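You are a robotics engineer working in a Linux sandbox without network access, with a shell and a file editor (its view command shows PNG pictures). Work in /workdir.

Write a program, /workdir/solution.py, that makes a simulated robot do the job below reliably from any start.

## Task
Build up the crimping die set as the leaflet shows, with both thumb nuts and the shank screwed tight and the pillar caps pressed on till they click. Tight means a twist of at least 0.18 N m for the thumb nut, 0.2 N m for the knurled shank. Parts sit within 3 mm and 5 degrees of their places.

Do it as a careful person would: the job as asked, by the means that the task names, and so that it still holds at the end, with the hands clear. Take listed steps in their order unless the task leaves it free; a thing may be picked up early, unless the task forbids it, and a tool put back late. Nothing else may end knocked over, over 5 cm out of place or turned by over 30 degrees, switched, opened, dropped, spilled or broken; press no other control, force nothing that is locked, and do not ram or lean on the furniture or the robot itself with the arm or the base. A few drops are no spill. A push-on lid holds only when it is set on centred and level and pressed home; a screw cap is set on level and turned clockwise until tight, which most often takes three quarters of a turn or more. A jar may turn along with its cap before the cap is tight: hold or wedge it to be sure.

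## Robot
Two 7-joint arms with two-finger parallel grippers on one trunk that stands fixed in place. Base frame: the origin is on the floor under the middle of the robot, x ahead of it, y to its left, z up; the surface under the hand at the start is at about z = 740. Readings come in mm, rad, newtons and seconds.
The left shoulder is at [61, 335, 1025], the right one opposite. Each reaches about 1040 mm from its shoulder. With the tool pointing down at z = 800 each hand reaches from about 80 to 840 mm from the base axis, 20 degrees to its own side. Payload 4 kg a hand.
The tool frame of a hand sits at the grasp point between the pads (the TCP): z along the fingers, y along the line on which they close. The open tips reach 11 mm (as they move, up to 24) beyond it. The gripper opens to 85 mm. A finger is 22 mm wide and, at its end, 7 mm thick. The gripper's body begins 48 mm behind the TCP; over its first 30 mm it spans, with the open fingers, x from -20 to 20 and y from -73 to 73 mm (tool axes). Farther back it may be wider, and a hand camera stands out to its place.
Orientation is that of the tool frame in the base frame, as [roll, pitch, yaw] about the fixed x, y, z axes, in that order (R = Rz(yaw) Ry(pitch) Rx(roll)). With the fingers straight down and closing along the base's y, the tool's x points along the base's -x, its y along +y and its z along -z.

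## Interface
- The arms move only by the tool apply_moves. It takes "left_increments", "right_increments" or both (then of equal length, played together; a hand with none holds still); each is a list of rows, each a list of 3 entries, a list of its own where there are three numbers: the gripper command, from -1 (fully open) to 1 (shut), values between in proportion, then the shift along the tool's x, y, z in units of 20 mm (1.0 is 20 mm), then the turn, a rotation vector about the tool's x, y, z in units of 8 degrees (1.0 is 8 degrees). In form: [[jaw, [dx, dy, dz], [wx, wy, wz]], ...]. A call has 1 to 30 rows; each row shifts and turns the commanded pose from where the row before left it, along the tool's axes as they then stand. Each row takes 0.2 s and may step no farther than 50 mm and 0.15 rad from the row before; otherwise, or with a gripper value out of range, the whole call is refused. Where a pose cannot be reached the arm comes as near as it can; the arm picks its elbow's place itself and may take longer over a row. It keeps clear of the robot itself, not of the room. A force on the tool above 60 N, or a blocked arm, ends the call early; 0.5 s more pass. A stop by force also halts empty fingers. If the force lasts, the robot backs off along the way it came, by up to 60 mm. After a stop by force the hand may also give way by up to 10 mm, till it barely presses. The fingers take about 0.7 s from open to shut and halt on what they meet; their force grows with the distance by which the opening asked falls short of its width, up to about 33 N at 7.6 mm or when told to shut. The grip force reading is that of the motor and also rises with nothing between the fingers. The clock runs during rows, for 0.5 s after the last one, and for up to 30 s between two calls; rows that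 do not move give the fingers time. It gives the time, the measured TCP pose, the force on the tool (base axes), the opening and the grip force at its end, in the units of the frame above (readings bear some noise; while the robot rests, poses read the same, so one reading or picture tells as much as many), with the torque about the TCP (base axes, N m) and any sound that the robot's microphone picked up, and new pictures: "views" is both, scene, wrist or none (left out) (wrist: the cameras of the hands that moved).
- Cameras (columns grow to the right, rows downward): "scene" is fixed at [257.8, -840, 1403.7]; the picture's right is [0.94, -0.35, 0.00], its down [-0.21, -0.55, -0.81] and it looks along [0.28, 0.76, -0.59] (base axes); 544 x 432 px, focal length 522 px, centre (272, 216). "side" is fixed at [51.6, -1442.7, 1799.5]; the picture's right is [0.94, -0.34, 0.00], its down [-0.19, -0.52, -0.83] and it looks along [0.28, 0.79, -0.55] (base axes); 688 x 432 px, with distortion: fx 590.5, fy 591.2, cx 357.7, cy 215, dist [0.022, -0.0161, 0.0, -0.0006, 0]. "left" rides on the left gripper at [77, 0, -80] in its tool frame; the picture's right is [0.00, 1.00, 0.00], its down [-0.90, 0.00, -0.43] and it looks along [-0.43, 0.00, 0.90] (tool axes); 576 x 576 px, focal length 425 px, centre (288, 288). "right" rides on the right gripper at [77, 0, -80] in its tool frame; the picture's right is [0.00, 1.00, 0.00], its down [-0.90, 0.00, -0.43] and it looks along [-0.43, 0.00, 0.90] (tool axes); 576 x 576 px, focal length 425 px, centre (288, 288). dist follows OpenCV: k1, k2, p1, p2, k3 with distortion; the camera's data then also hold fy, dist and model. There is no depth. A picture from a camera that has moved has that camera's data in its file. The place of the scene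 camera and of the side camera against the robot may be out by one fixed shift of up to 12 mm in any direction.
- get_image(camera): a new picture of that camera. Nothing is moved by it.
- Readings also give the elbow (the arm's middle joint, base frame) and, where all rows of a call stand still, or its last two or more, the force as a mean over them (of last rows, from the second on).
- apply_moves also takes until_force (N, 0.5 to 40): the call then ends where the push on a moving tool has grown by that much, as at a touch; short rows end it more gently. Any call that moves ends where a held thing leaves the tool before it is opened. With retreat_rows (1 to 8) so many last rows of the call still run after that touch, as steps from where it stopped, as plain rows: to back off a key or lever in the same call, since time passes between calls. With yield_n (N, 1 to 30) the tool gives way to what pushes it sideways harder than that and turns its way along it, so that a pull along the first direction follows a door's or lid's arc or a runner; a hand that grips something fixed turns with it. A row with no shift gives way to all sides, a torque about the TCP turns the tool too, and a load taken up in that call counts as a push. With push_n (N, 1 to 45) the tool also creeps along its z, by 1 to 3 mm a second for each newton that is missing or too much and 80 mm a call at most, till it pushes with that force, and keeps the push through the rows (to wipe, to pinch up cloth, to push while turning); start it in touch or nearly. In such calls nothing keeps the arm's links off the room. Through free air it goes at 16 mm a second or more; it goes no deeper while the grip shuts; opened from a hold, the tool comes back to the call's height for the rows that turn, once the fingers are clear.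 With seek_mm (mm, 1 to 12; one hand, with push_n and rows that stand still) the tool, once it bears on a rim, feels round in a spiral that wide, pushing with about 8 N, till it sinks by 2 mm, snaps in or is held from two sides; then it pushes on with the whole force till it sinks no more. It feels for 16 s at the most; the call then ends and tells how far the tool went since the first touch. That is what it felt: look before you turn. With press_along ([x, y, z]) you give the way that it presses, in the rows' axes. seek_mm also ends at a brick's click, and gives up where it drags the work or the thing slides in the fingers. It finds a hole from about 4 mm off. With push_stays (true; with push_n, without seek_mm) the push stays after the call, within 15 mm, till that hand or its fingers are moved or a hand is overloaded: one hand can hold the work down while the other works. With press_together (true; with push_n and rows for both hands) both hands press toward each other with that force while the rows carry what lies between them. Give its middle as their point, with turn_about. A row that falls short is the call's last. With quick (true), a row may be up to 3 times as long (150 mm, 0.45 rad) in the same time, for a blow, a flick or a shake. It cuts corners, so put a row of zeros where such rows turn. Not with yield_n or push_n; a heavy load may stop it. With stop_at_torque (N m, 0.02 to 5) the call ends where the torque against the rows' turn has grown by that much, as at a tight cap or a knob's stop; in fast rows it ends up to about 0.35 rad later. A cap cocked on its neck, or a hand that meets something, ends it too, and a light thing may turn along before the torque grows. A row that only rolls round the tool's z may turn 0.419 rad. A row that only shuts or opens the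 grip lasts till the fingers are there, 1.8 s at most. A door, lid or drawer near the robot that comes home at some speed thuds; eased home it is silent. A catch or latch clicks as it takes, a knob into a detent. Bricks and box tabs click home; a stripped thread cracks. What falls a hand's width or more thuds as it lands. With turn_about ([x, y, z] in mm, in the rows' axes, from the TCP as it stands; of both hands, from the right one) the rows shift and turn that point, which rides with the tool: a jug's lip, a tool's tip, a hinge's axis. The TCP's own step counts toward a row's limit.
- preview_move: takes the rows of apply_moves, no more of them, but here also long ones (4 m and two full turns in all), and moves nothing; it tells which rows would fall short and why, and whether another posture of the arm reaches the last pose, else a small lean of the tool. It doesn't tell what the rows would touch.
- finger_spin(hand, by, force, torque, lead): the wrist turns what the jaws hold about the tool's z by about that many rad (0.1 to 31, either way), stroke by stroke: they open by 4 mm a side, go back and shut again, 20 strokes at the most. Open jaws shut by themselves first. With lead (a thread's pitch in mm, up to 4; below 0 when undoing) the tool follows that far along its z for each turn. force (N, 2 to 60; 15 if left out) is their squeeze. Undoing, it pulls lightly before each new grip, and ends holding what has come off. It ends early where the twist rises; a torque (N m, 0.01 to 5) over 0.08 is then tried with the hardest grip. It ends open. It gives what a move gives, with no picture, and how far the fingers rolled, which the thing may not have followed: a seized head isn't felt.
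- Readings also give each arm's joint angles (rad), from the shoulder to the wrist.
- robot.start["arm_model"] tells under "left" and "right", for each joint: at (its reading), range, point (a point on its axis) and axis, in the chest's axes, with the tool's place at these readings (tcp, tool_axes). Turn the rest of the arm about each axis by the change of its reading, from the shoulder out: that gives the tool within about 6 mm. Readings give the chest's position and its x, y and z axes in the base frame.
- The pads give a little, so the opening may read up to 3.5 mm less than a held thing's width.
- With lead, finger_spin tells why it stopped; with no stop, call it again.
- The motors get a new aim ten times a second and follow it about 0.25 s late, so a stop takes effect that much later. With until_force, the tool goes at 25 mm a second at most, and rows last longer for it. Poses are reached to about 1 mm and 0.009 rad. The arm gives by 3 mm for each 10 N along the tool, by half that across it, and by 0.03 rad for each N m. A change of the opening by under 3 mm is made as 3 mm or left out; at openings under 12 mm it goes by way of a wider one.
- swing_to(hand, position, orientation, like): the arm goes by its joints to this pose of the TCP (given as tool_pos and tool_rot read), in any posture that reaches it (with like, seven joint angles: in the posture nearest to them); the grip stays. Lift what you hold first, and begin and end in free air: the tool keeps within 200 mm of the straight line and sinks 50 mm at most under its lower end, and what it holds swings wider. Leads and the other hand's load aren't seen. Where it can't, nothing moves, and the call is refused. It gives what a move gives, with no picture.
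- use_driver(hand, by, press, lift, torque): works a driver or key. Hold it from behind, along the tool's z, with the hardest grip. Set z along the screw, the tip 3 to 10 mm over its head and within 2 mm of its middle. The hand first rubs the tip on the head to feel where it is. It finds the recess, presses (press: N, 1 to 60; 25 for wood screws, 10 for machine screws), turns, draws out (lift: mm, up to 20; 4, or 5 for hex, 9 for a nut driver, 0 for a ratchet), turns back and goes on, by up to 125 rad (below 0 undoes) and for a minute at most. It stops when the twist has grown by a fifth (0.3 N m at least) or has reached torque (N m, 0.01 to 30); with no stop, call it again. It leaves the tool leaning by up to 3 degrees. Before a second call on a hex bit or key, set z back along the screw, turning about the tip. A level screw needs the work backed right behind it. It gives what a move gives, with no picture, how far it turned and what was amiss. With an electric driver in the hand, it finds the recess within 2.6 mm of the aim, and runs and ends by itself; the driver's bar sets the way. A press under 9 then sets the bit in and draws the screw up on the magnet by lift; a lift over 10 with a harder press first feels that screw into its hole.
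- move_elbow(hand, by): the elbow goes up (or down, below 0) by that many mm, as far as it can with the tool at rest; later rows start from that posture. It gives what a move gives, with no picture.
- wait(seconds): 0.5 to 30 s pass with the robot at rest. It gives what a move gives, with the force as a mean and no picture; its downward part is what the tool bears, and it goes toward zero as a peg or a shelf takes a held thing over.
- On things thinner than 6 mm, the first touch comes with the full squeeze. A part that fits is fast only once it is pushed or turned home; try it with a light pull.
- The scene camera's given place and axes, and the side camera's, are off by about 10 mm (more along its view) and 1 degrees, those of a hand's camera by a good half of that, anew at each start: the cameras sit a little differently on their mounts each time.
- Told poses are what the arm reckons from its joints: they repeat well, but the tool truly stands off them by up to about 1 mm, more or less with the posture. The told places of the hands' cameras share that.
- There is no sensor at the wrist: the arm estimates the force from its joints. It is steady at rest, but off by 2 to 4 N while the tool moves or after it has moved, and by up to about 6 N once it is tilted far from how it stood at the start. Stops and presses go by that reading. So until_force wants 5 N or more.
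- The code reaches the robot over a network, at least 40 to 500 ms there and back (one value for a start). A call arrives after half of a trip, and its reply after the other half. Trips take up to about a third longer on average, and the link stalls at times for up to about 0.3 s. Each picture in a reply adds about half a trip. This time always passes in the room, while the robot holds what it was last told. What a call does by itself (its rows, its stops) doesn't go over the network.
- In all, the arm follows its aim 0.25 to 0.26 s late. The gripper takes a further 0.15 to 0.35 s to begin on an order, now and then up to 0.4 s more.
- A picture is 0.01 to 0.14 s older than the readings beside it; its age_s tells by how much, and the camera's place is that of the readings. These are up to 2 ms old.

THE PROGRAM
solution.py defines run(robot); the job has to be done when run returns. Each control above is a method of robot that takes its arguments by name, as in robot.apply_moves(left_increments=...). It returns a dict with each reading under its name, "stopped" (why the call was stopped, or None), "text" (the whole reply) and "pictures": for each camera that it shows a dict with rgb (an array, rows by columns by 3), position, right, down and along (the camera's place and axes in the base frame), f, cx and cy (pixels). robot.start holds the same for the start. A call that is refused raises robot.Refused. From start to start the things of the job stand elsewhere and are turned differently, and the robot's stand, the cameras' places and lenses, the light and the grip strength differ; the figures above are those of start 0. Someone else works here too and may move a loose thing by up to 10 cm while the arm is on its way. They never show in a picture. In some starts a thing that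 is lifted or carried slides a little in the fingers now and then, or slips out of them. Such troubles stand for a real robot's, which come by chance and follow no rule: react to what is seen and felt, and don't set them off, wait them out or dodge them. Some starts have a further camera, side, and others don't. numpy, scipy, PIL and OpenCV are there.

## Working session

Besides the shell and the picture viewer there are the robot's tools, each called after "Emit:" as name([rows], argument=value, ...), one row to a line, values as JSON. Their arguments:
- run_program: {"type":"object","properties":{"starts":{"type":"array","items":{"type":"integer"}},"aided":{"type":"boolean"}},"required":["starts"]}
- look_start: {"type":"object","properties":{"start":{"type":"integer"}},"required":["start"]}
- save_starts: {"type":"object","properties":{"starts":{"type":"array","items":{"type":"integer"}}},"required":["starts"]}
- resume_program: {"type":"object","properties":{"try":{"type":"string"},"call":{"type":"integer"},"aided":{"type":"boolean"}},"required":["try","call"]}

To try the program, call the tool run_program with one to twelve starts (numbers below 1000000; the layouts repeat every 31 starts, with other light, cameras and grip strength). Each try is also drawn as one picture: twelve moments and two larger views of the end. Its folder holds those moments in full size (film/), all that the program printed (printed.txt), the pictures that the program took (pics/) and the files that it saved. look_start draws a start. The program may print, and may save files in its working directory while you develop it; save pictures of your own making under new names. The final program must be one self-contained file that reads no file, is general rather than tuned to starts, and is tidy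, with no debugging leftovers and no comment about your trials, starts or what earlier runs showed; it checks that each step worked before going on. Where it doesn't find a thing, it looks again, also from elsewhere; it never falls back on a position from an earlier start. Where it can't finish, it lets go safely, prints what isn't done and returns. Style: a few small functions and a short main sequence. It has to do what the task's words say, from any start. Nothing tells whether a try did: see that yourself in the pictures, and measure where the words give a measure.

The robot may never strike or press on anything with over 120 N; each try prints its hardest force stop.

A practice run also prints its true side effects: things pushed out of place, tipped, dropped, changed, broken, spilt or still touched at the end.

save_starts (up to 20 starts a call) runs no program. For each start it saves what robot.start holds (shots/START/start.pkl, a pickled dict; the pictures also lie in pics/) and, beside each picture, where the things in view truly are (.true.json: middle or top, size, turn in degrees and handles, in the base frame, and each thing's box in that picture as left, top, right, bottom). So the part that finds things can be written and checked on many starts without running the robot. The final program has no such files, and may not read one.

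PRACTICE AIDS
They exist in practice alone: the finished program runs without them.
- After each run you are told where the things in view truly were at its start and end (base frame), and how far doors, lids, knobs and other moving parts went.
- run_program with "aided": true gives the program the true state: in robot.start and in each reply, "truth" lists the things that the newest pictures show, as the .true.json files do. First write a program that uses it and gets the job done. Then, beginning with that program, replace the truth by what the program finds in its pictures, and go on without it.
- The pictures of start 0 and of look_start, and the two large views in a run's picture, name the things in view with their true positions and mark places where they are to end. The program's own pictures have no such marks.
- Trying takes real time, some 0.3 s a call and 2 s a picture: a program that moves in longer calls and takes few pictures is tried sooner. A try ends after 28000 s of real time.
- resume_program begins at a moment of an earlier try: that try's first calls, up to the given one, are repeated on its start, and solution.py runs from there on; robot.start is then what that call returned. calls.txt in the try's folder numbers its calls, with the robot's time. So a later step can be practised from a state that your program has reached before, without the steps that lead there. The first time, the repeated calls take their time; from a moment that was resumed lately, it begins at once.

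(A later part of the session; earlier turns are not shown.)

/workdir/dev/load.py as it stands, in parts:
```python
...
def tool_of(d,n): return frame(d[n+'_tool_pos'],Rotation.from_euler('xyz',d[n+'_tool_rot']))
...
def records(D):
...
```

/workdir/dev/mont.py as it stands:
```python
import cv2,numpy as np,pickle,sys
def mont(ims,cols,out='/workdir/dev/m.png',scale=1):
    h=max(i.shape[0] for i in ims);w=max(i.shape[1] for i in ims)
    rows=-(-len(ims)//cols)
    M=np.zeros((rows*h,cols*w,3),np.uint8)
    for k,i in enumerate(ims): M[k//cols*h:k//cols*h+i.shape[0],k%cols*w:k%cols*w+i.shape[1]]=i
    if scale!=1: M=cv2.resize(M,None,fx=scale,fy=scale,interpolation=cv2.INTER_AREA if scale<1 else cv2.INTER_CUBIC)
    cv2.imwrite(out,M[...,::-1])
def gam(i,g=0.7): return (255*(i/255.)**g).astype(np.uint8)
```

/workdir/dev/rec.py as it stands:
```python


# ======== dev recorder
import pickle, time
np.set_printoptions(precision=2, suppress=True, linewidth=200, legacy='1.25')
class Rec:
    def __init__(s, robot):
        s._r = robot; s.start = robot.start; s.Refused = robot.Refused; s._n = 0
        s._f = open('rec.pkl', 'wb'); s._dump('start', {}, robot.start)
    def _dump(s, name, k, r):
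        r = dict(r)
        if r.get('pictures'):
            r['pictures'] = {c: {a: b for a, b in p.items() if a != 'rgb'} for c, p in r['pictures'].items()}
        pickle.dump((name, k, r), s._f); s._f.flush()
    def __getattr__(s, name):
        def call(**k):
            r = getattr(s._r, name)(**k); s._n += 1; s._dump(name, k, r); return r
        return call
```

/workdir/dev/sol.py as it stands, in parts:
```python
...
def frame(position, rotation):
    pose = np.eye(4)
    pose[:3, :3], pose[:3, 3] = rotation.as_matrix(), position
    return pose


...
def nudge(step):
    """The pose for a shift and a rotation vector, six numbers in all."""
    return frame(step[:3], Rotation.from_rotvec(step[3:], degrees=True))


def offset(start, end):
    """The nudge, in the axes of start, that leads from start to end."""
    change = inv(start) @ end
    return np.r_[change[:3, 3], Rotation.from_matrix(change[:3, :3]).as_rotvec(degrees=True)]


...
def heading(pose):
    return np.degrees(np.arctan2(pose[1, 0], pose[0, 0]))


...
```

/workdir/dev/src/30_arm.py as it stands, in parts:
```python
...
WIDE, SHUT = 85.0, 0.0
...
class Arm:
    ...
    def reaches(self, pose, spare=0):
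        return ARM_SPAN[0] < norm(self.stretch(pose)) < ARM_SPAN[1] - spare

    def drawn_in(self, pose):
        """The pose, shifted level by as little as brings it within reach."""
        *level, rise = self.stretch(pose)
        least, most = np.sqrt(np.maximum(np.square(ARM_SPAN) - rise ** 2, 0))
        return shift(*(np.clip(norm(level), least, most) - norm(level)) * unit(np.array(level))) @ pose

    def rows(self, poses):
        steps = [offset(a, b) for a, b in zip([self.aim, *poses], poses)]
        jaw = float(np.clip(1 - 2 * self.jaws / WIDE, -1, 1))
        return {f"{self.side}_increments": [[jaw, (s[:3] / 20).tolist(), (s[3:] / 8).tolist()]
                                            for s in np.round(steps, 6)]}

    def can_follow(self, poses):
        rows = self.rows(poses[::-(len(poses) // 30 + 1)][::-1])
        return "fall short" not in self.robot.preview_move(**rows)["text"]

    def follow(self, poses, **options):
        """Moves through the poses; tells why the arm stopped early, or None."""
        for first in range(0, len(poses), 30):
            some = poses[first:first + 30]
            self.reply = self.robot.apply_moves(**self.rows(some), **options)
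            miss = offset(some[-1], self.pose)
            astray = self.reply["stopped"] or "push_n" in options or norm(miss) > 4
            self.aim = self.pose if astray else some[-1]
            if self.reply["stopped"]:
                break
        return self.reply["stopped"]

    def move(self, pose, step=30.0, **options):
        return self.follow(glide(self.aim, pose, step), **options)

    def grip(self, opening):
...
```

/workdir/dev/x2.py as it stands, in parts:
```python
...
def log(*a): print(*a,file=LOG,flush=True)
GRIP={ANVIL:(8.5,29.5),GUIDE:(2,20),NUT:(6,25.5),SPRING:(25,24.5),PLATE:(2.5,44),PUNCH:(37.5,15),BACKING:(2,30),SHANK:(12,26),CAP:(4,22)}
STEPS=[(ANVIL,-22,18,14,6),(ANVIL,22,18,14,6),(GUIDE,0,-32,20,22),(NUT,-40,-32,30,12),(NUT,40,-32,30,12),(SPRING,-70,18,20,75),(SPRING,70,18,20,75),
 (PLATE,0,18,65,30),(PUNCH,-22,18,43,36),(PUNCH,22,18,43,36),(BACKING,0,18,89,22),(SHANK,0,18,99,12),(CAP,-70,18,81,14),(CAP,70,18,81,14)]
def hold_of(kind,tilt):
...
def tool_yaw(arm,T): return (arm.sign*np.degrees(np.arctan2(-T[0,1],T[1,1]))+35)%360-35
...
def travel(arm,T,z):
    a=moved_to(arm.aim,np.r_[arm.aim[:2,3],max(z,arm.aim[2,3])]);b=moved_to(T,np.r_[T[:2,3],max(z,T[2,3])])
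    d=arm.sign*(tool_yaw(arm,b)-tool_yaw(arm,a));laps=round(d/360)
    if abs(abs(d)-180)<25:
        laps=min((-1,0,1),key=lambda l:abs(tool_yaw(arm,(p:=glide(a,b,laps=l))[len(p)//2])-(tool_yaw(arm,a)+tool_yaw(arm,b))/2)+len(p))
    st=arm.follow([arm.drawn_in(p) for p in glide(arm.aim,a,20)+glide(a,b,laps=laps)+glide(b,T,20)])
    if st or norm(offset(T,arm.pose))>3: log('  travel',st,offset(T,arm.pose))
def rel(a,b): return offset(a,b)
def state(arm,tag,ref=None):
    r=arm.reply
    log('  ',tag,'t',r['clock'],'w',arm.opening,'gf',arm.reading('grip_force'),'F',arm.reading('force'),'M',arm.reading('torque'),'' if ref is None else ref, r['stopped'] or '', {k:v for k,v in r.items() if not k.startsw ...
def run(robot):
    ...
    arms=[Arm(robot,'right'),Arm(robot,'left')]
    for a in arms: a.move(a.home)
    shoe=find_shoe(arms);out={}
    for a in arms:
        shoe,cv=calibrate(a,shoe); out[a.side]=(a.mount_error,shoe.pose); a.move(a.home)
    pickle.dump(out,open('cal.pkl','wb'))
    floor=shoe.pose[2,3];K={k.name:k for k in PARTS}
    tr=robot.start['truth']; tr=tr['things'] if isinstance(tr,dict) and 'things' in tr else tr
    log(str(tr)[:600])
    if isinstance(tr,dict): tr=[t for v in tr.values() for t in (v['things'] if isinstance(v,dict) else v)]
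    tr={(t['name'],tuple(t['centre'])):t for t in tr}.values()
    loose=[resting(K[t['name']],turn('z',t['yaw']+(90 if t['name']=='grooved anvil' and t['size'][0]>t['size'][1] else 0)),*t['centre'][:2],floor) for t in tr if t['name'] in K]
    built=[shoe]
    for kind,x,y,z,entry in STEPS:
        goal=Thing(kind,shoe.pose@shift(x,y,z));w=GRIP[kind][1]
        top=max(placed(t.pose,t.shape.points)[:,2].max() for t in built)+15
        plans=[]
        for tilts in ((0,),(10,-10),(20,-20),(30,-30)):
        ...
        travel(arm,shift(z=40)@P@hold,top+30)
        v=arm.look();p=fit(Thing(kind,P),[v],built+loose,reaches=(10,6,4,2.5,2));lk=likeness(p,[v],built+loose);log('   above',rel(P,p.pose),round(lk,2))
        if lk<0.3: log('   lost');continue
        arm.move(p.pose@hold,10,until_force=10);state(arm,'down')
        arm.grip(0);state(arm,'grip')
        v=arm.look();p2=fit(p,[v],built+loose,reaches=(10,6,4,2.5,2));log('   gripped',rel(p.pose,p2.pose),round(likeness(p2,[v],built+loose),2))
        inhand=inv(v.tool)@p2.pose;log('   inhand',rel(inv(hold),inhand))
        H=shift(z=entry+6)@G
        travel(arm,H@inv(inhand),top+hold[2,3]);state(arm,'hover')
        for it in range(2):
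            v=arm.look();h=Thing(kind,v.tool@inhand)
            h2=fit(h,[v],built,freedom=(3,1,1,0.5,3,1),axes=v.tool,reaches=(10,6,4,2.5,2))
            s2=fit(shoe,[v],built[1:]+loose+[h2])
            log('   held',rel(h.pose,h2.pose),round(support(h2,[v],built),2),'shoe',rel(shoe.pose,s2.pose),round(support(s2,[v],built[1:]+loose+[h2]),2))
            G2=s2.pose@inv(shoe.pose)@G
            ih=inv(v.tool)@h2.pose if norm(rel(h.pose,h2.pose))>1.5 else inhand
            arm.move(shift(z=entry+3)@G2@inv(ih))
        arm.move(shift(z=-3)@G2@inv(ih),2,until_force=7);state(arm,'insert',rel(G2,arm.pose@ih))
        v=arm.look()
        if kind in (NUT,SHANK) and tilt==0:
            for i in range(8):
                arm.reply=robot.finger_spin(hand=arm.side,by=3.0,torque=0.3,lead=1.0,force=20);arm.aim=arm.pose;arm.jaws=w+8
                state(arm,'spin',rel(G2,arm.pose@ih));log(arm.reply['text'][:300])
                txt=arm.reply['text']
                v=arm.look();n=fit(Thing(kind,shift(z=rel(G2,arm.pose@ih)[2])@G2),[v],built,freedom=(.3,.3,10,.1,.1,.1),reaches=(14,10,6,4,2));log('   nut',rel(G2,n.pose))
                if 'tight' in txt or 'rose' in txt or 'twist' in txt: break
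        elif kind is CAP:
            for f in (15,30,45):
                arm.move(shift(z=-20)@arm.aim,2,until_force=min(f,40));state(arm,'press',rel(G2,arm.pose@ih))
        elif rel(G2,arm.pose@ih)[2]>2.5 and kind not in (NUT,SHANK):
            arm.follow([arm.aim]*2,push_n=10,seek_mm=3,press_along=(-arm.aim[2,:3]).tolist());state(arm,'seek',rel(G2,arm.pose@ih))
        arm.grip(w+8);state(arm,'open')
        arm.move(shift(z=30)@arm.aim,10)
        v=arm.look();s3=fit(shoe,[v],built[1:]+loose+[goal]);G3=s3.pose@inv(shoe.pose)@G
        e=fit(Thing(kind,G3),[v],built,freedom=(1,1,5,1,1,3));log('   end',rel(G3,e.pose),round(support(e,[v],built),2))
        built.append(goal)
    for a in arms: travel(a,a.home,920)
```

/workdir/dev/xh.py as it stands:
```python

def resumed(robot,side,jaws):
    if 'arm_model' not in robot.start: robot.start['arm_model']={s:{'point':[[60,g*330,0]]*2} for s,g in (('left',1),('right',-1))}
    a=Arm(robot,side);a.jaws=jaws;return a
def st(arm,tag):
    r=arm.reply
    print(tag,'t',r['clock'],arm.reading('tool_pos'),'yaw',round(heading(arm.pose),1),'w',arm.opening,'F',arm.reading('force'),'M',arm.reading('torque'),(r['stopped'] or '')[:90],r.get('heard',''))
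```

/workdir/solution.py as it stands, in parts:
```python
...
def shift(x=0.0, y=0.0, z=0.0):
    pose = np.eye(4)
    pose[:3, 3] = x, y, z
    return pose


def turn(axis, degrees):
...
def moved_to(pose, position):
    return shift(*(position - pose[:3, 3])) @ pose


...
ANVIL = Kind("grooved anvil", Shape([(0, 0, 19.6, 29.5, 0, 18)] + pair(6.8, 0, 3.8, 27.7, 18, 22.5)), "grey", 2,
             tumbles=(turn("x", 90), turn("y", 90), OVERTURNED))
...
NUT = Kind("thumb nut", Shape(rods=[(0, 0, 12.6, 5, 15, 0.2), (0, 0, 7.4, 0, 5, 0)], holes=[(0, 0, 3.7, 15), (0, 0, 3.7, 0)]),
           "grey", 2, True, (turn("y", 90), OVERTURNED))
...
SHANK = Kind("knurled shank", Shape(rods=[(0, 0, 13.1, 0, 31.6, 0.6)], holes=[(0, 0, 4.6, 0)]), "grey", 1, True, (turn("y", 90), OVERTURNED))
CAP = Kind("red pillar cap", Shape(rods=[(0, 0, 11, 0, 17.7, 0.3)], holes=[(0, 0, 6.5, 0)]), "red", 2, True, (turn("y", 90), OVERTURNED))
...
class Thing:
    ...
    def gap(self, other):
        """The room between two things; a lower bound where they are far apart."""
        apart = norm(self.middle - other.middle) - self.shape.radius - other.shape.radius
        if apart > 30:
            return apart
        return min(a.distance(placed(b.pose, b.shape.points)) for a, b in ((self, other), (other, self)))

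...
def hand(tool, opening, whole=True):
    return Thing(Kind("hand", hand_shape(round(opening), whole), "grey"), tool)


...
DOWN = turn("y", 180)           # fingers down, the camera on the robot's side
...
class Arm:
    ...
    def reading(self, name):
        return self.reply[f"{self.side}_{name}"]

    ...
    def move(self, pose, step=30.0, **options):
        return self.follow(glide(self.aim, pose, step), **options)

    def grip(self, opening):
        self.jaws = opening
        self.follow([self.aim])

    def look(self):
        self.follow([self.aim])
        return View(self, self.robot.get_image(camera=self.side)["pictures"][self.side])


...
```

Emit:
resume_program(try="008_start0", call=128)

```text
start 0: the program ran to its end; ended at 515 s after 189 calls; force stops 4, the hardest at 92 N; side effects: none; picture: runs/011_start0/film.png
truly, at the start (base frame, mm): brass strip guide middle [682.0, 213.0, 745.0], turned 34.0 degrees; punch plate middle [349.0, -336.0, 763.0], turned -85.0 degrees; backing plate middle [601.0, -258.0, 745.0], turned 33.0 degrees; grooved anvil middle [462.0, -83.0, 751.0], turned -41.0 degrees; blue die spring middle [393.0, 166.0, 762.0], turned 107.0 degrees; curling punch middle [741.0, -21.0, 763.0], turned 37.0 degrees; grooved anvil middle [488.0, 109.0, 751.0], turned -89.0 degrees; blue die spring middle [664.0, 133.0, 762.0], turned 46.0 degrees; curling punch middle [508.0, -233.0, 763.0], turned 78.0 degrees; thumb nut middle [526.0, 46.0, 747.0], turned -179.0 degrees; red pillar cap middle [733.0, -424.0, 749.0], turned 164.0 degrees; thumb nut middle [599.0, 87.0, 747.0], turned 149.0 degrees; red pillar cap middle [666.0, -496.0, 749.0], turned 20.0 degrees; knurled shank middle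 [745.0, 41.0, 756.0], turned -154.0 degrees
truly, at the end (base frame, mm): brass strip guide middle [585.0, -100.0, 765.0], turned 90.0 degrees; punch plate middle [349.0, -336.0, 763.0], turned -85.0 degrees; backing plate middle [601.0, -258.0, 745.0], turned 33.0 degrees; grooved anvil middle [635.0, -78.0, 763.0], turned -90.0 degrees; blue die spring middle [393.0, 166.0, 762.0], turned 107.0 degrees; curling punch middle [741.0, -21.0, 763.0], turned 37.0 degrees; grooved anvil middle [635.0, -122.0, 763.0], turned -89.0 degrees; curling punch middle [508.0, -233.0, 763.0], turned 78.0 degrees; thumb nut middle [585.0, -60.0, 777.0], turned 177.0 degrees; red pillar cap middle [733.0, -424.0, 749.0], turned 164.0 degrees; thumb nut middle [599.0, 87.0, 747.0], turned 149.0 degrees; red pillar cap middle [666.0, -496.0, 749.0], turned 20.0 degrees; knurled shank middle [745.0, 41.0, 756.0], turned -154.0 degrees; crimping die set leaflet middle [888.0, -90.0, 873.0], turned -91.0 degrees
13, 0.02] F [-2.5, 3.1, -1.1] w 25.7 
1 [-0.14, 0.07, -0.13, 0.05, 0.0] F [0.4, 4.6, -2.3] w 24.1 
2 [-0.04, -0.07, 0.07, -0.05, -0.05] F [-0.9, 3.7, -1.8] w 25.7 
3 [-0.21, -0.05, 0.03, 0.2, -0.05] F [-3.0, 3.3, -0.8] w 25.7 
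4 [0.1, -0.16, -0.01, -0.04, -0.01] F [-2.2, 2.8, -1.6] w 24.1 
5 [-0.06, -0.08, -0.02, 0.04, -0.06] F [-0.6, 4.4, -1.0] w 25.7 
6 [-0.12, -0.04, -0.15, -0.07, -0.09] F [-3.1, 3.4, -1.0] w 25.7 
7 [-0.15, -0.01, -0.03, 0.03, -0.09] F [-0.6, 4.5, -0.7] w 24.1 
8 [0.06, -0.02, -0.04, -0.07, -0.09] F [-1.1, 3.8, -0.7] w 25.7 
9 [-0.17, -0.14, -0.15, -0.09, -0.18] F [1.1, 5.5, -1.7] w 25.7 
10 [-0.1, 0.12, -0.05, -0.01, 0.03] F [-4.8, 4.7, -0.3] w 24.1 
11 [-0.01, 0.12, -0.15, 0.09, -0.08] F [-1.6, 5.9, -0.9] w 6.9 stopped in row 4 (right hand): the force on the tool passed its limit at 92 N (the readings are from after the stop); the commanded pose is now the measured one
12 [-0.03, -0.13, -0.31, -0.23, -0.21] F [13.2, 28.6, 3.7] w 18.8 
13 [-0.03, -0.26, -0.18, -0.25, 0.11] F [-1.5, 0.6, 0.4] w 0.0 stopped in row 4 (right hand): the held thing left the tool; the commanded pose is now the measured one
14 [-0.19, -0.15, 0.03, -0.14, -0.13] F [-3.9, -1.8, 16.3] w 0.0 stopped in row 4 (right hand): the force on the tool passed its limit at 65 N (the readings are from after the stop); the commanded pose is now the measured one
15 [-0.14, 0.0, 0.04, -0.11, 0.0] F [1.8, 9.5, -23.8] w 24.1 stopped in row 4 (right hand): the force on the tool passed its limit at 60 N (the readings are from after the stop); the commanded pose is now the measured one
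16 [-0.05, -0.09, -0.15, 0.01, -0.06] F [-3.2, -1.1, 2.6] w 0.0 stopped in row 3 (right hand): the force on the tool passed its limit at 62 N (the readings are from after the stop); the commanded pose is now the measured one
17 [0.01, -0.19, 0.05, 0.17, -0.11] F [-3.9, 1.6, -2.3] w 26.1 
18 [-0.05, 0.02, -0.09, -0.25, -0.05] F [-2.1, 1.3, -0.8] w 24.1 
19 [-0.12, -0.11, -0.02, -0.08, -0.26] F [-2.9, 2.8, -1.1] w 25.7 
20 [0.08, -0.02, -0.07, -0.18, -0.06] F [-1.6, 0.6, 1.5] w 25.7 
21 [0.04, 0.02, -0.05, 0.06, -0.07] F [-2.6, 2.1, -0.9] w 24.1 
22 [-0.12, -0.02, -0.24, -0.05, 0.24] F [-2.7, 1.2, -1.0] w 25.7 
23 [-0.26, 0.31, 0.04, 0.14, 0.39] F [0.4, 3.4, -0.4] w 24.4 
chest axes: [[1.0, 0.0, 0.0], [0.0, 1.0, 0.0], [0.0, 0.0, 1.0]]
stops so far: 4, the hardest at 92 N
fingers rolled: 0.384
strokes: 2
stopped: the twist at the wrist rose to the torque asked for [-3.14, 0.0, 1.092] 13.199999999999932
```

```bash
cd /workdir/runs/011_start0; ls pics | tail -8; ls film; sed -n 200,222p calls.txt; cd ../../dev; python3 - <<'E'
from load import *
fs=sorted(glob.glob('../runs/011_start0/pics/*right.png'))[-6:]
mont([gam(cv2.imread(f)[::-1,::-1,::-1]) for f in fs],3,'m.png',0.8)
E
```

```text
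251_right.json
251_right.png
344_right.json
344_right.png
347_right.json
347_right.png
350_right.json
350_right.png
00_191s.png
01_215s.png
02_227s.png
03_253s.png
04_282s.png
05_314s.png
06_330s.png
07_370s.png
08_413s.png
09_461s.png
10_486s.png
11_515s.png
200 319.5 s apply_moves
201 320.6 s apply_moves
202 322.0 s apply_moves
203 323.4 s apply_moves
204 324.8 s apply_moves
205 326.2 s apply_moves
206 327.0 s apply_moves
207 327.8 s apply_moves
208 327.9 s get_image
209 328.7 s apply_moves
210 329.5 s apply_moves
211 329.6 s get_image
212 330.4 s apply_moves
213 331.2 s apply_moves
214 331.3 s get_image
215 333.0 s apply_moves
216 337.0 s apply_moves
217 338.4 s apply_moves
218 339.8 s apply_moves
219 341.3 s apply_moves
220 342.9 s apply_moves
221 344.2 s apply_moves
222 345.5 s apply_moves
```

View /workdir/dev/m.png

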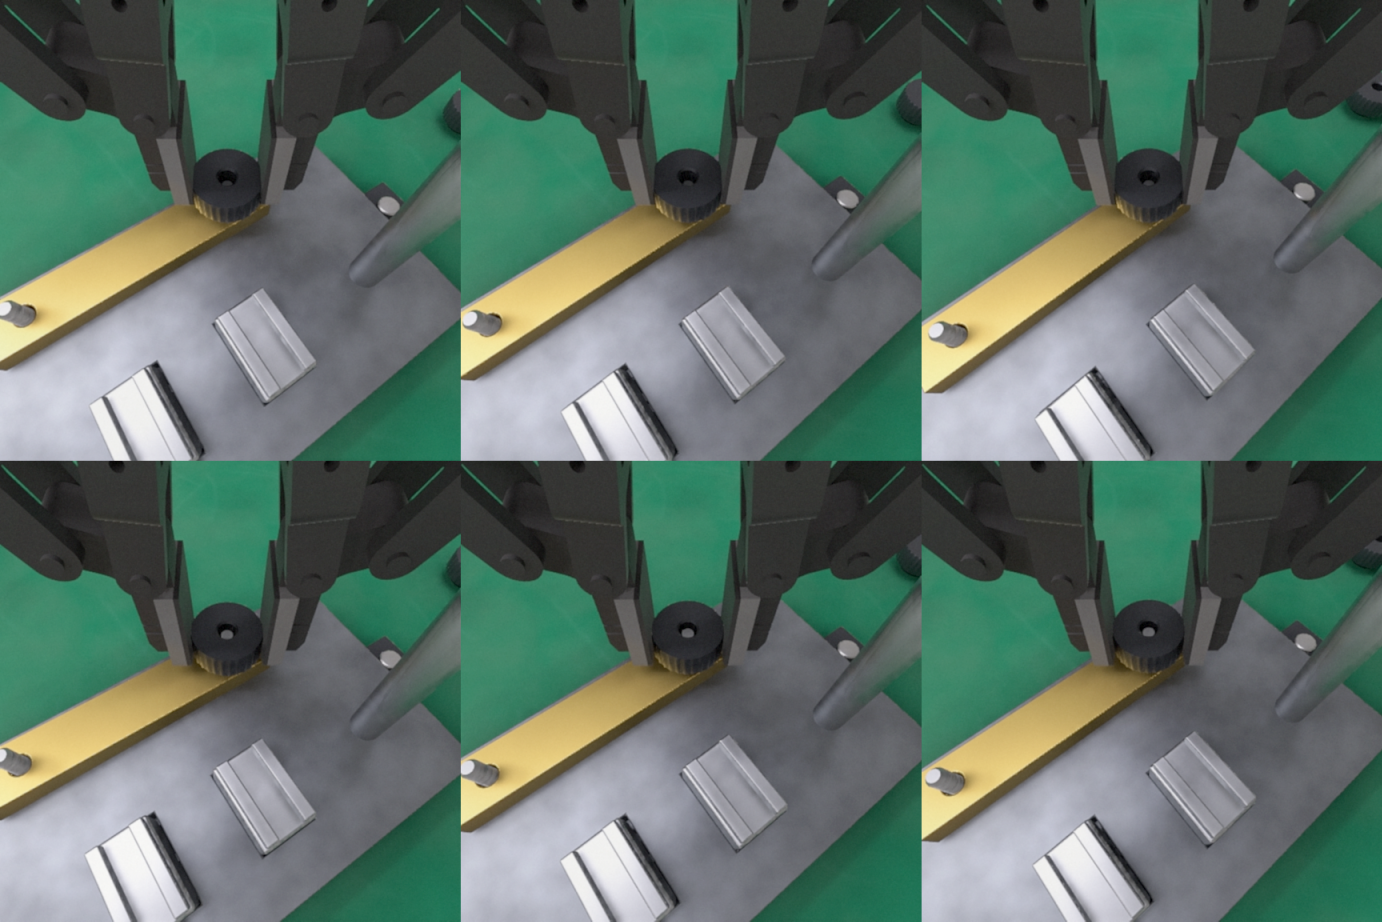

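```bash
cd /workdir/dev; cat > x3.py <<'E'
def run(robot):
    robot=Rec(robot)
    a=resumed(robot,'right',0);st(a,'start')
    base=shift(584.9,-60.6,a.aim[2,3])
    def at(y,dz): return shift(z=-dz)@base@turn('z',y)@DOWN
    dz=0
    for k in range(12):
        a.grip(31)
        if k>9: st(a,'open')
        a.move(at(-90,dz))
        if k>9: st(a,'back');a.look()
        if k==11: return
        a.grip(0);M=[a.reading('torque')[2]];H=''
        for j in range(4):
            dz=min(dz+1/12,5.3)
            s=a.move(at(-120-30*j,dz));M.append(a.reading('torque')[2]);H+=str(a.reply.get('heard',''))+(s or '')
        if k in(10,22):
            for j in range(3): a.move(at(-213-3*j,dz));a.look();st(a,'extra')
E
cat src/*.py rec.py xh.py x3.py > ../solution.py
```

```text
(no output)
```

Emit:
resume_program(try="008_start0", call=128)

```text
start 0: the program ran to its end; ended at 334 s after 92 calls; force stops 0; side effects: die nut is still touched; picture: runs/012_start0/film.png
truly, at the start (base frame, mm): brass strip guide middle [682.0, 213.0, 745.0], turned 34.0 degrees; punch plate middle [349.0, -336.0, 763.0], turned -85.0 degrees; backing plate middle [601.0, -258.0, 745.0], turned 33.0 degrees; grooved anvil middle [462.0, -83.0, 751.0], turned -41.0 degrees; blue die spring middle [393.0, 166.0, 762.0], turned 107.0 degrees; curling punch middle [741.0, -21.0, 763.0], turned 37.0 degrees; grooved anvil middle [488.0, 109.0, 751.0], turned -89.0 degrees; blue die spring middle [664.0, 133.0, 762.0], turned 46.0 degrees; curling punch middle [508.0, -233.0, 763.0], turned 78.0 degrees; thumb nut middle [526.0, 46.0, 747.0], turned -179.0 degrees; red pillar cap middle [733.0, -424.0, 749.0], turned 164.0 degrees; thumb nut middle [599.0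, 87.0, 747.0], turned 149.0 degrees; red pillar cap middle [666.0, -496.0, 749.0], turned 20.0 degrees; knurled shank middle [745.0, 41.0, 756.0], turned -154.0 degrees
truly, at the end (base frame, mm): brass strip guide middle [584.0, -100.0, 765.0], turned 90.0 degrees; punch plate middle [349.0, -336.0, 763.0], turned -85.0 degrees; backing plate middle [601.0, -258.0, 745.0], turned 33.0 degrees; grooved anvil middle [635.0, -78.0, 763.0], turned -90.0 degrees; blue die spring middle [393.0, 166.0, 762.0], turned 107.0 degrees; curling punch middle [741.0, -21.0, 763.0], turned 37.0 degrees; grooved anvil middle [635.0, -122.0, 763.0], turned -89.0 degrees; curling punch middle [508.0, -233.0, 763.0], turned 78.0 degrees; thumb nut middle [585.0, -60.0, 780.0], turned 75.0 degrees; red pillar cap middle [733.0, -424.0, 749.0], turned 164.0 degrees; red pillar cap middle [666.0, -496.0, 749.0], turned 20.0 degrees; knurled shank middle [745.0, 41.0, 756.0], turned -154.0 degrees; crimping die set leaflet middle [888.0, -90.0, 873.0], turned -91.0 degrees
start t 192.1 [584.3, -62.2, 806.4] yaw 75.2 w 24.4 F [-0.3, -1.2, -0.3] M [-0.03, 0.02, 0.05]  
open t 310.8 [584.1, -60.9, 806.7] yaw -30.0 w 31.7 F [0.2, -0.4, -1.3] M [-0.15, 0.22, 0.05]  
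back t 314.6 [585.9, -63.0, 802.9] yaw 89.9 w 31.7 F [-2.1, 0.1, -1.5] M [-0.11, -0.14, -0.03]  
extra t 324.0 [582.1, -57.1, 802.9] yaw -32.9 w 24.1 F [-8.6, 7.8, -1.5] M [0.44, 0.15, 0.04]  
extra t 325.7 [582.4, -57.1, 802.9] yaw -35.7 w 24.1 F [-13.6, 10.6, 0.0] M [0.34, 0.25, -0.08]  
extra t 327.4 [583.2, -57.6, 803.0] yaw -38.6 w 24.1 F [-16.0, 14.4, -0.2] M [0.22, 0.35, -0.09]  
open t 329.1 [583.3, -57.6, 803.1] yaw -38.7 w 31.4 F [-1.4, 0.0, -1.2] M [-0.18, -0.01, -0.08]  
back t 333.1 [589.6, -70.3, 802.1] yaw 89.6 w 32.3 F [-7.9, 2.9, 0.1] M [-0.19, 0.48, 0.12]
```

```bash
cd /workdir/dev; cat > tr.py <<'E'
from load import *
def trace(D,side,lo,hi):
    R=records(D);aim=tool_of(R[0][2],side);t=R[0][2]['clock']
    for i,(n,k,r) in enumerate(R):
        if side+'_increments' in k and n=='apply_moves':
            rows=k[side+'_increments']
            for j,d,w in rows: aim=aim@nudge(np.r_[np.array(d)*20,np.array(w)*8])
            T=tool_of(r,side);m=offset(aim,T)
            if lo<=i<hi: print(i,len(rows),f"dt {r['clock']-t:.1f} jaw {rows[0][0]:.2f} w {r[side+'_width']} yaw {heading(T):.0f}",T[:3,3],'miss',T[:3,3]-aim[:3,3],m[3:],r[side+'_force'],(r['stopped'] or '')[:80],[ (a,r[a]) for a in r if not a.startswith(('left_','right_','chest','clock','text','pict','stopped')) and 'joints allow' not in a] or '')
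            if r['stopped'] or norm(m)>4 or 'push_n' in k: aim=T
        t=r.get('clock',t)
if __name__=='__main__': trace('../runs/'+sys.argv[1],sys.argv[2],int(sys.argv[3]),int(sys.argv[4]))
E
python3 tr.py 012_start0 right 0 18;python3 tr.py 012_start0 right 62 93
```

```text
1 1 dt 1.2 jaw 0.27 w 31.4 yaw 75 [584.3 -62.2 806.5] miss [0.  0.  0.1] [ 0. -0.  0.] [-0.4, -1.1, -0.4]  
2 2 dt 1.0 jaw 0.27 w 31.4 yaw 90 [584.8 -60.7 806.3] miss [-0.1 -0.1 -0.1] [-0.21  0.   -0.13] [-0.1, 0.0, -0.9]  
3 1 dt 1.2 jaw 1.00 w 25.7 yaw 90 [585.  -60.7 806.5] miss [ 0.1 -0.1  0.1] [-0.21  0.   -0.13] [0.6, 0.1, -1.2]  
4 4 dt 1.4 jaw 1.00 w 25.7 yaw 60 [584.4 -60.5 806.4] miss [-0.5   0.1   0.08] [-0.21  0.11  0.18] [-1.4, 0.0, -1.4]  
5 4 dt 1.3 jaw 1.00 w 25.7 yaw 30 [584.  -59.9 806.7] miss [-0.9   0.7   0.47] [-0.09  0.   -0.02] [-2.7, 0.0, -1.0]  
6 4 dt 1.4 jaw 1.00 w 25.7 yaw 0 [583.9 -59.  806.3] miss [-1.    1.6   0.15] [-0.21 -0.11 -0.17] [-4.0, 2.2, -2.0]  
7 4 dt 1.4 jaw 1.00 w 25.7 yaw -30 [584.2 -58.5 806.3] miss [-0.7   2.1   0.23] [ 0.09 -0.29 -0.21] [-3.2, 3.2, -1.4]  
8 1 dt 1.6 jaw 0.27 w 30.7 yaw -30 [584.2 -58.6 806.4] miss [-0.7   2.    0.33] [ 0.09 -0.17 -0.09] [-1.5, -0.8, -1.6]  
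9 16 dt 3.8 jaw 0.27 w 30.7 yaw 90 [585.1 -60.7 806.2] miss [ 0.2  -0.1   0.13] [-0.09  0.11 -0.01] [-0.4, -1.1, -2.0]  
10 1 dt 1.6 jaw 1.00 w 24.1 yaw 90 [585.2 -60.8 806.1] miss [ 0.3  -0.2   0.03] [-0.09  0.11  0.1 ] [-0.1, -1.1, -1.7]  
11 4 dt 1.4 jaw 1.00 w 24.1 yaw 60 [584.2 -60.5 806.1] miss [-0.7   0.1   0.12] [0.09 0.11 0.13] [-1.8, 0.2, -0.9]  
12 4 dt 1.4 jaw 1.00 w 24.1 yaw 30 [583.9 -60.  806.1] miss [-1.   0.6  0.2] [0.09 0.11 0.32] [-3.6, -0.7, -1.9]  
13 4 dt 1.3 jaw 1.00 w 24.1 yaw -0 [583.5 -59.3 806.2] miss [-1.4   1.3   0.38] [0.09 0.   0.23] [-3.2, 1.5, -0.4]  
14 4 dt 1.5 jaw 1.00 w 24.1 yaw -30 [583.9 -58.3 806. ] miss [-1.    2.3   0.27] [ 0.21 -0.29  0.2 ] [-2.8, 3.0, -1.6]  
15 1 dt 1.6 jaw 0.27 w 31.4 yaw -30 [585.4 -60.5 806.1] miss [0.5  0.1  0.37] [ 0.09 -0.11  0.02] [-0.1, -0.8, -2.3]  
16 16 dt 4.0 jaw 0.27 w 31.4 yaw 90 [584.9 -60.4 806.3] miss [0.   0.2  0.57] [-0.09  0.11  0.1 ] [-1.3, -0.4, -0.4]  
17 1 dt 1.4 jaw 1.00 w 25.7 yaw 90 [585.2 -60.4 806.4] miss [0.3  0.2  0.67] [-0.09  0.11  0.1 ] [-0.2, 0.0, 0.0]  
62 4 dt 1.4 jaw 1.00 w 25.7 yaw -0 [583.6 -59.1 806. ] miss [-1.3   1.5   2.52] [ 0.26 -0.29  0.23] [-3.6, 2.2, -1.3]  
63 4 dt 1.4 jaw 1.00 w 25.7 yaw -30 [583.8 -58.6 806. ] miss [-1.1  2.   2.6] [ 0.26 -0.52  0.02] [-3.1, 2.6, -0.1]  
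64 1 dt 1.9 jaw 0.27 w 31.7 yaw -30 [583.8 -58.5 806.1] miss [-1.1  2.1  2.7] [ 0.32 -0.52  0.2 ] [-1.0, -1.0, -0.5]  
65 16 dt 3.8 jaw 0.27 w 31.7 yaw 90 [584.9 -61.  806.2] miss [ 0.  -0.4  2.8] [-0.09  0.23 -0.13] [-0.9, 1.1, -1.6]  
66 1 dt 1.2 jaw 1.00 w 25.7 yaw 90 [585.1 -61.3 806.5] miss [ 0.2 -0.7  3.1] [-0.09  0.23 -0.01] [-1.0, 1.1, -0.9]  
67 4 dt 1.3 jaw 1.00 w 25.7 yaw 60 [584.3 -60.9 806.4] miss [-0.6  -0.3   3.08] [0.03 0.06 0.18] [-4.5, 0.3, -1.1]  
68 4 dt 1.4 jaw 1.00 w 25.7 yaw 30 [583.4 -60.2 806.3] miss [-1.5   0.4   3.07] [-0.03 -0.    0.21] [-3.6, -0.6, -1.9]  
69 4 dt 1.4 jaw 1.00 w 25.7 yaw 0 [583.3 -59.1 806.3] miss [-1.6   1.5   3.15] [ 0.09 -0.29 -0.11] [-4.3, 2.1, -0.4]  
70 4 dt 1.4 jaw 1.00 w 25.7 yaw -30 [583.5 -58.4 806.1] miss [-1.4   2.2   3.03] [ 0.32 -0.12 -0.21] [-1.9, 3.1, -0.5]  
71 1 dt 1.2 jaw 0.27 w 31.7 yaw -30 [584.1 -60.9 806.7] miss [ 0.6 -2.5  0.6] [-0.11  0.12  0.23] [0.2, -0.4, -1.3]  
72 16 dt 3.8 jaw 0.27 w 31.7 yaw 90 [585.9 -63.  802.9] miss [ 1.   -2.4  -0.17] [-0.09 -0.4   0.1 ] [-2.1, 0.1, -1.5]  
73 1 dt 0.8 jaw 0.27 w 31.7 yaw 90 [586.  -62.9 803.4] miss [ 1.1  -2.3   0.33] [-0.09 -0.4   0.27] [-1.8, -0.1, -1.7]  
75 1 dt 1.4 jaw 1.00 w 24.1 yaw 90 [585.2 -62.8 803.6] miss [ 0.3  -2.2   0.53] [ 0.02 -0.4   0.27] [-3.8, 0.4, -1.4]  
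76 4 dt 1.3 jaw 1.00 w 24.1 yaw 60 [583.2 -62.5 803.4] miss [-1.7  -1.9   0.42] [ 0.21 -0.4   0.18] [-5.6, -0.5, 0.5]  
77 4 dt 1.4 jaw 1.00 w 24.1 yaw 30 [582.  -61.1 803.4] miss [-2.9 -0.5  0.5] [ 0.2  -0.52 -0.19] [-7.3, 0.3, 0.8]  
78 4 dt 1.5 jaw 1.00 w 24.1 yaw 0 [581.5 -59.3 803.1] miss [-3.4   1.3   0.28] [ 0.21 -0.69  0.  ] [-8.8, 2.4, 0.2]  
79 4 dt 1.4 jaw 1.00 w 24.1 yaw -30 [582.2 -57.4 803. ] miss [-2.7   3.2   0.27] [-0.04 -0.69 -0.26] [-7.2, 5.0, 0.7]  
80 1 dt 0.8 jaw 1.00 w 24.1 yaw -33 [582.1 -57.1 802.9] miss [-2.8   3.5   0.17] [-0.09  0.   -0.11] [-8.7, 7.8, -1.3]  
81 1 dt 0.8 jaw 1.00 w 24.1 yaw -33 [582.1 -57.1 802.9] miss [0. 0. 0.] [ 0. -0.  0.] [-8.6, 7.8, -1.5]  
83 1 dt 0.9 jaw 1.00 w 24.1 yaw -36 [582.4 -57.1 802.9] miss [-2.5   3.5   0.17] [ 0.09 -0.29 -0.3 ] [-13.4, 11.1, -0.1]  
84 1 dt 0.8 jaw 1.00 w 24.1 yaw -36 [582.4 -57.1 802.9] miss [0. 0. 0.] [ 0.   -0.11  0.  ] [-13.6, 10.6, 0.0]  
86 1 dt 0.9 jaw 1.00 w 24.1 yaw -39 [583.  -57.5 803. ] miss [-1.9   3.1   0.27] [ 0.2  -0.63 -0.38] [-16.0, 14.6, -0.4]  
87 1 dt 0.8 jaw 1.00 w 24.1 yaw -39 [583.2 -57.6 803. ] miss [-1.7   3.    0.27] [ 0.2  -0.63 -0.38] [-16.0, 14.4, -0.2]  
89 1 dt 1.7 jaw 0.27 w 31.4 yaw -39 [583.3 -57.6 803.1] miss [-1.6   3.    0.37] [ 0.2  -0.63 -0.32] [-1.4, 0.0, -1.2]  
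90 17 dt 4.0 jaw 0.27 w 32.3 yaw 90 [589.6 -70.3 802.1] miss [ 4.7  -9.7  -0.63] [-0.03 -0.52  0.39] [-7.9, 2.9, 0.1]  
91 1 dt 0.8 jaw 0.27 w 32.3 yaw 89 [589.7 -70.5 802.1] miss [ 0.1 -0.2  0. ] [ 0.13 -0.11  0.11] [-7.9, 3.0, 0.3]  
```

```bash
cd /workdir/dev; cat > x3.py <<'E'
def run(robot):
    robot=Rec(robot)
    a=resumed(robot,'right',0)
    def go(tag,rows,**k):
        a.reply=r=robot.apply_moves(right_increments=rows,**k)
        print(tag,r['right_tool_pos'],round(heading(a.pose),1),r['right_force'],r['right_width'],r['text'][r['text'].index('chest axes'):].split('\n',1)[-1][:400].replace('\n','|') if tag.startswith('far') else r['stopped'] or '')
    Z=[0,0,0]
    go('open',[[0.2,Z,Z]])
    go('shut',[[1,Z,Z]]);go('down 3',[[1,[0,0,.15],Z]]);go('open',[[0.2,Z,Z]]);go('still',[[0.2,Z,Z]]*3);go('roll',[[0.2,Z,[0,0,1]]]*3);go('up 10',[[0.2,[0,0,-.5],Z]]);go('down 10',[[0.2,[0,0,.5],Z]])
    go('shut',[[1,Z,Z]]);go('x 3',[[1,[.15,0,0],Z]]);go('open',[[0.2,Z,Z]]);go('still',[[0.2,Z,Z]]*3);go('up 10',[[0.2,[0,0,-.5],Z]])
    go('up 100',[[0.2,[0,0,-1],Z]]*5);go('still',[[0.2,Z,Z]]*3)
    for d in (0.02,0.05,0.09):
        for i in range(2): go(f'30x{d}',[[0.2,[0,0,d/20],Z]]*30)
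    for d in (0.02,0.05,0.09,0.3):
        for s in (1,-1): go(f'roll 30x{d}',[[0.2,[0,0,d/20],[0,0,s*.3]]]*30)
    go('up 100',[[0.2,[0,0,-1],Z]]*10)
    go('far',[[0.2,[0,0,-2],Z]]*12)
    go('down 100',[[0.2,[0,0,1],Z]]*5)
E
cat src/*.py rec.py xh.py x3.py > ../solution.py
```

```text
(no output)
```

Emit:
resume_program(try="008_start0", call=128)

```text
start 0: the program ran to its end; ended at 308 s after 32 calls; force stops 0; side effects: none; picture: runs/013_start0/film.png
truly, at the start (base frame, mm): brass strip guide middle [682.0, 213.0, 745.0], turned 34.0 degrees; punch plate middle [349.0, -336.0, 763.0], turned -85.0 degrees; backing plate middle [601.0, -258.0, 745.0], turned 33.0 degrees; grooved anvil middle [462.0, -83.0, 751.0], turned -41.0 degrees; blue die spring middle [393.0, 166.0, 762.0], turned 107.0 degrees; curling punch middle [741.0, -21.0, 763.0], turned 37.0 degrees; grooved anvil middle [488.0, 109.0, 751.0], turned -89.0 degrees; blue die spring middle [664.0, 133.0, 762.0], turned 46.0 degrees; curling punch middle [508.0, -233.0, 763.0], turned 78.0 degrees; thumb nut middle [526.0, 46.0, 747.0], turned -179.0 degrees; red pillar cap middle [733.0, -424.0, 749.0], turned 164.0 degrees; thumb nut middle [599.0, 87.0, 747.0], turned 149.0 degrees; red pillar cap middle [666.0, -496.0, 749.0], turned 20.0 degrees; knurled shank middle [745.0, 41.0, 756.0], turned -154.0 degrees
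truly, at the end (base frame, mm): brass strip guide middle [584.0, -100.0, 765.0], turned 90.0 degrees; punch plate middle [349.0, -336.0, 763.0], turned -85.0 degrees; backing plate middle [601.0, -258.0, 745.0], turned 33.0 degrees; grooved anvil middle [635.0, -78.0, 763.0], turned -90.0 degrees; blue die spring middle [393.0, 166.0, 762.0], turned 107.0 degrees; curling punch middle [741.0, -21.0, 763.0], turned 37.0 degrees; grooved anvil middle [635.0, -122.0, 763.0], turned -89.0 degrees; blue die spring middle [664.0, 133.0, 762.0], turned 46.0 degrees; curling punch middle [508.0, -233.0, 763.0], turned 78.0 degrees; thumb nut middle [585.0, -60.0, 783.0], turned -173.0 degrees; red pillar cap middle [733.0, -424.0, 749.0], turned 164.0 degrees; thumb nut middle [599.0, 87.0, 747.0], turned 149.0 degrees; red pillar cap middle [666.0, -496.0, 749.0], turned 20.0 degrees; knurled shank middle [745.0, 41.0, 756.0], turned -154.0 degrees; crimping die set leaflet middle [888.0, -90.0, 873.0], turned -91.0 degrees
open [584.3, -62.2, 806.5] 75.2 [-0.4, -1.1, -0.4] 34.3 
shut [584.3, -62.2, 806.4] 75.2 [-0.3, -1.0, -0.2] 24.1 
down 3 [584.3, -62.2, 806.4] 75.2 [-2.1, -2.1, 4.4] 24.1 
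open [584.3, -62.2, 806.4] 75.2 [-0.3, -1.1, -0.4] 34.3 
still [584.3, -62.2, 806.4] 75.2 [-0.4, -1.1, -0.5] 34.3 
roll [584.6, -61.9, 803.2] 51.1 [-1.0, -0.2, -0.7] 34.3 
up 10 [584.0, -61.8, 813.4] 51.3 [-1.2, -0.4, -3.1] 34.3 
down 10 [584.4, -62.1, 803.4] 51.3 [-2.1, -0.3, -1.6] 34.3 
shut [583.4, -61.2, 803.6] 51.3 [-3.0, 0.7, -0.8] 26.1 
x 3 [583.4, -61.2, 803.6] 51.3 [-5.8, -1.8, 0.4] 26.1 
open [583.4, -61.2, 803.6] 51.3 [-0.6, -0.3, -1.3] 34.0 
still [583.4, -61.2, 803.6] 51.3 [-0.9, -0.1, -1.2] 34.0 
up 10 [586.3, -60.2, 813.0] 51.3 [-0.5, -0.1, -1.4] 34.0 
up 100 [585.9, -59.8, 913.4] 51.3 [-1.1, -0.1, -1.4] 34.0 
still [586.0, -59.9, 912.9] 51.3 [-1.1, -0.1, -1.5] 34.0 
30x0.02 [586.0, -59.9, 913.0] 51.3 [-1.0, -0.2, -1.4] 34.0 
30x0.02 [586.0, -59.9, 913.0] 51.3 [-1.0, -0.2, -1.3] 34.0 
30x0.05 [586.1, -59.8, 910.1] 51.3 [-1.7, -0.5, -0.7] 34.0 
30x0.05 [586.3, -59.9, 907.0] 51.3 [-0.8, -0.6, 0.3] 34.0 
30x0.09 [586.3, -59.8, 904.3] 51.3 [-0.7, 0.3, -0.4] 34.0 
30x0.09 [586.3, -59.6, 901.5] 51.3 [-1.2, -0.5, 1.3] 34.0 
roll 30x0.02 [586.8, -59.3, 901.0] -20.9 [-0.9, 0.2, -0.4] 34.0 
roll 30x0.02 [586.8, -59.4, 901.2] 51.0 [-1.4, 0.2, -1.8] 34.0 
roll 30x0.05 [586.5, -58.9, 898.5] -20.7 [-0.6, -0.2, -0.7] 34.0 
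roll 30x0.05 [586.5, -59.9, 895.2] 51.0 [0.0, 0.7, -0.8] 34.0 
roll 30x0.09 [586.3, -59.4, 892.3] -20.8 [-0.3, 0.6, -0.6] 34.0 
roll 30x0.09 [586.8, -59.3, 888.7] 50.9 [-1.0, 1.9, -0.8] 34.0 
roll 30x0.3 [586.6, -59.6, 879.8] -20.7 [-1.0, 0.7, -1.5] 34.0 
roll 30x0.3 [586.5, -59.8, 871.2] 51.1 [-0.1, 0.0, -1.0] 34.0 
up 100 [586.7, -58.4, 1070.8] 51.1 [-0.6, 0.1, -1.3] 34.0 
far [586.1, -58.4, 1140.4] 51.2 [-0.7, 0.0, -1.7] 34.0 chest axes: [[1.0, 0.0, 0.0], [0.0, 1.0, 0.0], [0.0, 0.0, 1.0]]
down 100 [586.6, -59.2, 1040.1] 51.1 [-1.9, 0.7, -0.2] 34.0
```

```bash
cd /workdir/dev; cat > t4.py <<'E'
from load import *
def q(x,s): return np.round(np.array(x)/s)*s if s else np.array(x)
def run(mode,sp,sr):
    E=[]
    for D in glob.glob('../runs/007_*'):
        R=records(D)
        for side in('left','right'):
            aim=tool_of(R[0][2],side);M=[]
            for n,k,r in R:
                if n=='apply_moves' and side+'_increments' in k:
                    for j,d,w in k[side+'_increments']:
                        d=np.array(d)*20;w=np.radians(np.array(w)*8)
                        if mode=='inc': d=q(d,sp);w=q(w,sr)
                        aim=aim@nudge(np.r_[d,np.degrees(w)])
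                        if mode=='abs': aim=frame(q(aim[:3,3],sp),Rotation.from_euler('xyz',q(Rotation.from_matrix(aim[:3,:3]).as_euler('xyz'),sr)))
                    if len(k[side+'_increments'])==1: M.append(offset(aim,tool_of(r,side)))
            E+=M
    E=np.array(E);return np.sqrt((E**2).mean(0)),np.percentile(norm(E[:,:3],axis=1),[50,90,100])
for a in [('inc',0,0),('inc',.1,0),('abs',.1,0),('inc',.1,.001),('abs',.1,.001),('abs',.1,.0001),('inc',.1,.0001),('abs',.1,.002)]: print(a,*run(*a))
E
python3 t4.py
```

```text
('inc', 0, 0) [58.38 79.19  6.47  1.16  0.43 30.71] [  0.79   1.72 737.1 ]
('inc', 0.1, 0) [58.39 79.17  6.45  1.16  0.43 30.71] [  0.57   1.11 737.15]
('abs', 0.1, 0) [58.41 79.27  6.54  1.16  0.43 30.71] [  1.27   2.57 737.58]
('inc', 0.1, 0.001) [58.61 79.15  6.51  1.19  0.48 30.72] [  1.43   4.25 738.83]
('abs', 0.1, 0.001) [58.62 79.18  6.73  1.18  0.49 30.78] [  1.97   5.08 738.94]
('abs', 0.1, 0.0001) [58.44 79.25  6.56  1.16  0.43 30.71] [  1.27   2.52 737.58]
('inc', 0.1, 0.0001) [58.39 79.17  6.45  1.16  0.43 30.72] [  0.61   1.2  737.16]
('abs', 0.1, 0.002) [58.69 79.53  6.82  1.22  0.61 31.07] [  5.27  14.06 738.03]
```

```bash
cd /workdir/dev; sed -i 's/^for a in \[.*/for a in [("inc",.1,0),("inc",.1,np.radians(.1)),("inc",.1,np.radians(.01)),("inc",.1,np.radians(.008)),("inc",.1,1e-5),("inc",.1,1e-4)]: print(a,run(*a)[1])/' t4.py; python3 t4.py
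```

```text
('inc', 0.1, 0) [  0.57   1.11 737.15]
('inc', 0.1, 0.0017453292519943296) [  1.87   7.24 737.75]
('inc', 0.1, 0.00017453292519943296) [  0.56   1.13 737.44]
('inc', 0.1, 0.00013962634015954637) [  0.73   1.94 736.91]
('inc', 0.1, 1e-05) [  0.57   1.11 737.15]
('inc', 0.1, 0.0001) [  0.61   1.2  737.16]
```

```bash
cd /workdir/dev; python3 - <<'E'
s=open('src/30_arm.py').read()
a=s.index('    def rows(self');b=s.index('    def move(self')
s=s[:a]+'''    def rows(self, poses):
        """The rows through the poses, rounded as the robot rounds them, and the pose they lead to."""
        jaw, aim, rows = float(np.clip(1 - 2 * self.jaws / WIDE, -1, 1)), self.aim, []
        for pose in poses:
            way, roll = np.split(offset(aim, pose), 2)
            way, roll = way.round(1), roll.round(2)
            aim = aim @ nudge(np.r_[way, roll])
            rows.append([jaw, (way / 20).tolist(), (roll / 8).tolist()])
        return {f"{self.side}_increments": rows}, aim

    def can_follow(self, poses):
        rows, _ = self.rows(poses[::-(len(poses) // 30 + 1)][::-1])
        return "fall short" not in self.robot.preview_move(**rows)["text"]

    def follow(self, poses, **options):
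        """Moves through the poses; tells why the arm stopped early, or None."""
        for first in range(0, len(poses), 30):
            rows, aim = self.rows(poses[first:first + 30])
            self.reply = self.robot.apply_moves(**rows, **options)
            self.aim = self.pose if self.reply["stopped"] or "push_n" in options else aim
            if self.reply["stopped"]:
                break
        return self.reply["stopped"]

'''+s[b:]
open('src/30_arm.py','w').write(s)
s=open('x2.py').read()
s=s.replace("(ANVIL,-22,18,14,6),(ANVIL,22,18,14,6)","(ANVIL,-22,18,12,8),(ANVIL,22,18,12,8)").replace("(CAP,-70,18,81,14),(CAP,70,18,81,14)","(CAP,-70,18,83,12),(CAP,70,18,83,12)")
s=s.replace("log('  travel',st,offset(T,arm.pose))","log('  travel',st,offset(T,arm.pose),arm.reply.get('heard'),arm.opening,arm.reading('tool_pos'));arm.aim=arm.pose\n    return st")
s=s.replace("        travel(arm,H@inv(inhand),top+hold[2,3]);state(arm,'hover')\n","""        st=travel(arm,H@inv(inhand),top+hold[2,3]);state(arm,'hover')
        if st or arm.opening<5:
            log('   SLIPPED');arm.look();arm.grip(85);arm.move(arm.drawn_in(moved_to(arm.aim,np.r_[arm.aim[:2,3],950])));arm.look();continue
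""")
a=s.index("        if kind in (NUT,SHANK) and tilt==0:");b=s.index("        elif rel(G2,arm.pose@ih)[2]>2.5")
s=s[:a]+'''        if kind in (NUT,SHANK):
            up=rel(G2,arm.pose@ih)[2];pitch=1 if kind is NUT else 1.25
            def ok(a):
                T=G2@turn('z',a)@hold
                return arm.reaches(T) and -15<tool_yaw(arm,T)<300 and min(hand(T,w+6).gap(o) for o in built)>2
            hi=lo=0
            while hi<100 and ok(hi+5): hi+=5
            while lo>-100 and ok(lo-5): lo-=5
            log('   range',lo,hi,'up',up);tot=0;n=0
            while tot<360*8 and hi-lo>=40 and up<9 and n<2:
                at=lambda a,t: G2@shift(z=max(up-t/360*pitch,0))@turn('z',a)@hold
                arm.grip(w+6);arm.follow([at(a,tot) for a in np.linspace(lo if tot else 0,hi,int((hi-lo)/8)+2)]);arm.grip(0)
                M=[];parts=1 if tot<360*4.5 else 8
                for seg in np.array_split(np.linspace(0,hi-lo,8*int((hi-lo)/64+1)+1)[1:],parts):
                    s_=arm.follow([at(hi-d,tot+d) for d in seg]);M.append(arm.reading('torque')[2])
                    if s_ or arm.reply.get('heard'): log('    !',s_,arm.reply.get('heard'))
                tot+=hi-lo
                if parts>1: log('   stroke',round(tot/360,2),M,round(np.mean(M),2),arm.reading('force'));n+=np.mean(M)>0.14
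'''+s[b:]
s=s.replace("        built.append(goal)\n","""        if kind is CAP:
            arm.grip(0)
            for f in (10,15,20,25,30,35,40):
                arm.move(shift(z=-45)@arm.aim,2,until_force=f);state(arm,f'press {f}',rel(G2,arm.pose@ih))
                if arm.reply.get('heard'): break
            arm.move(shift(z=30)@arm.aim,10)
        built.append(goal)
""")
s=s.replace("    log(str(tr)[:600])\n","")
open('x2.py','w').write(s)
E
cat src/*.py rec.py x2.py > ../solution.py
```

```text
(no output)
```

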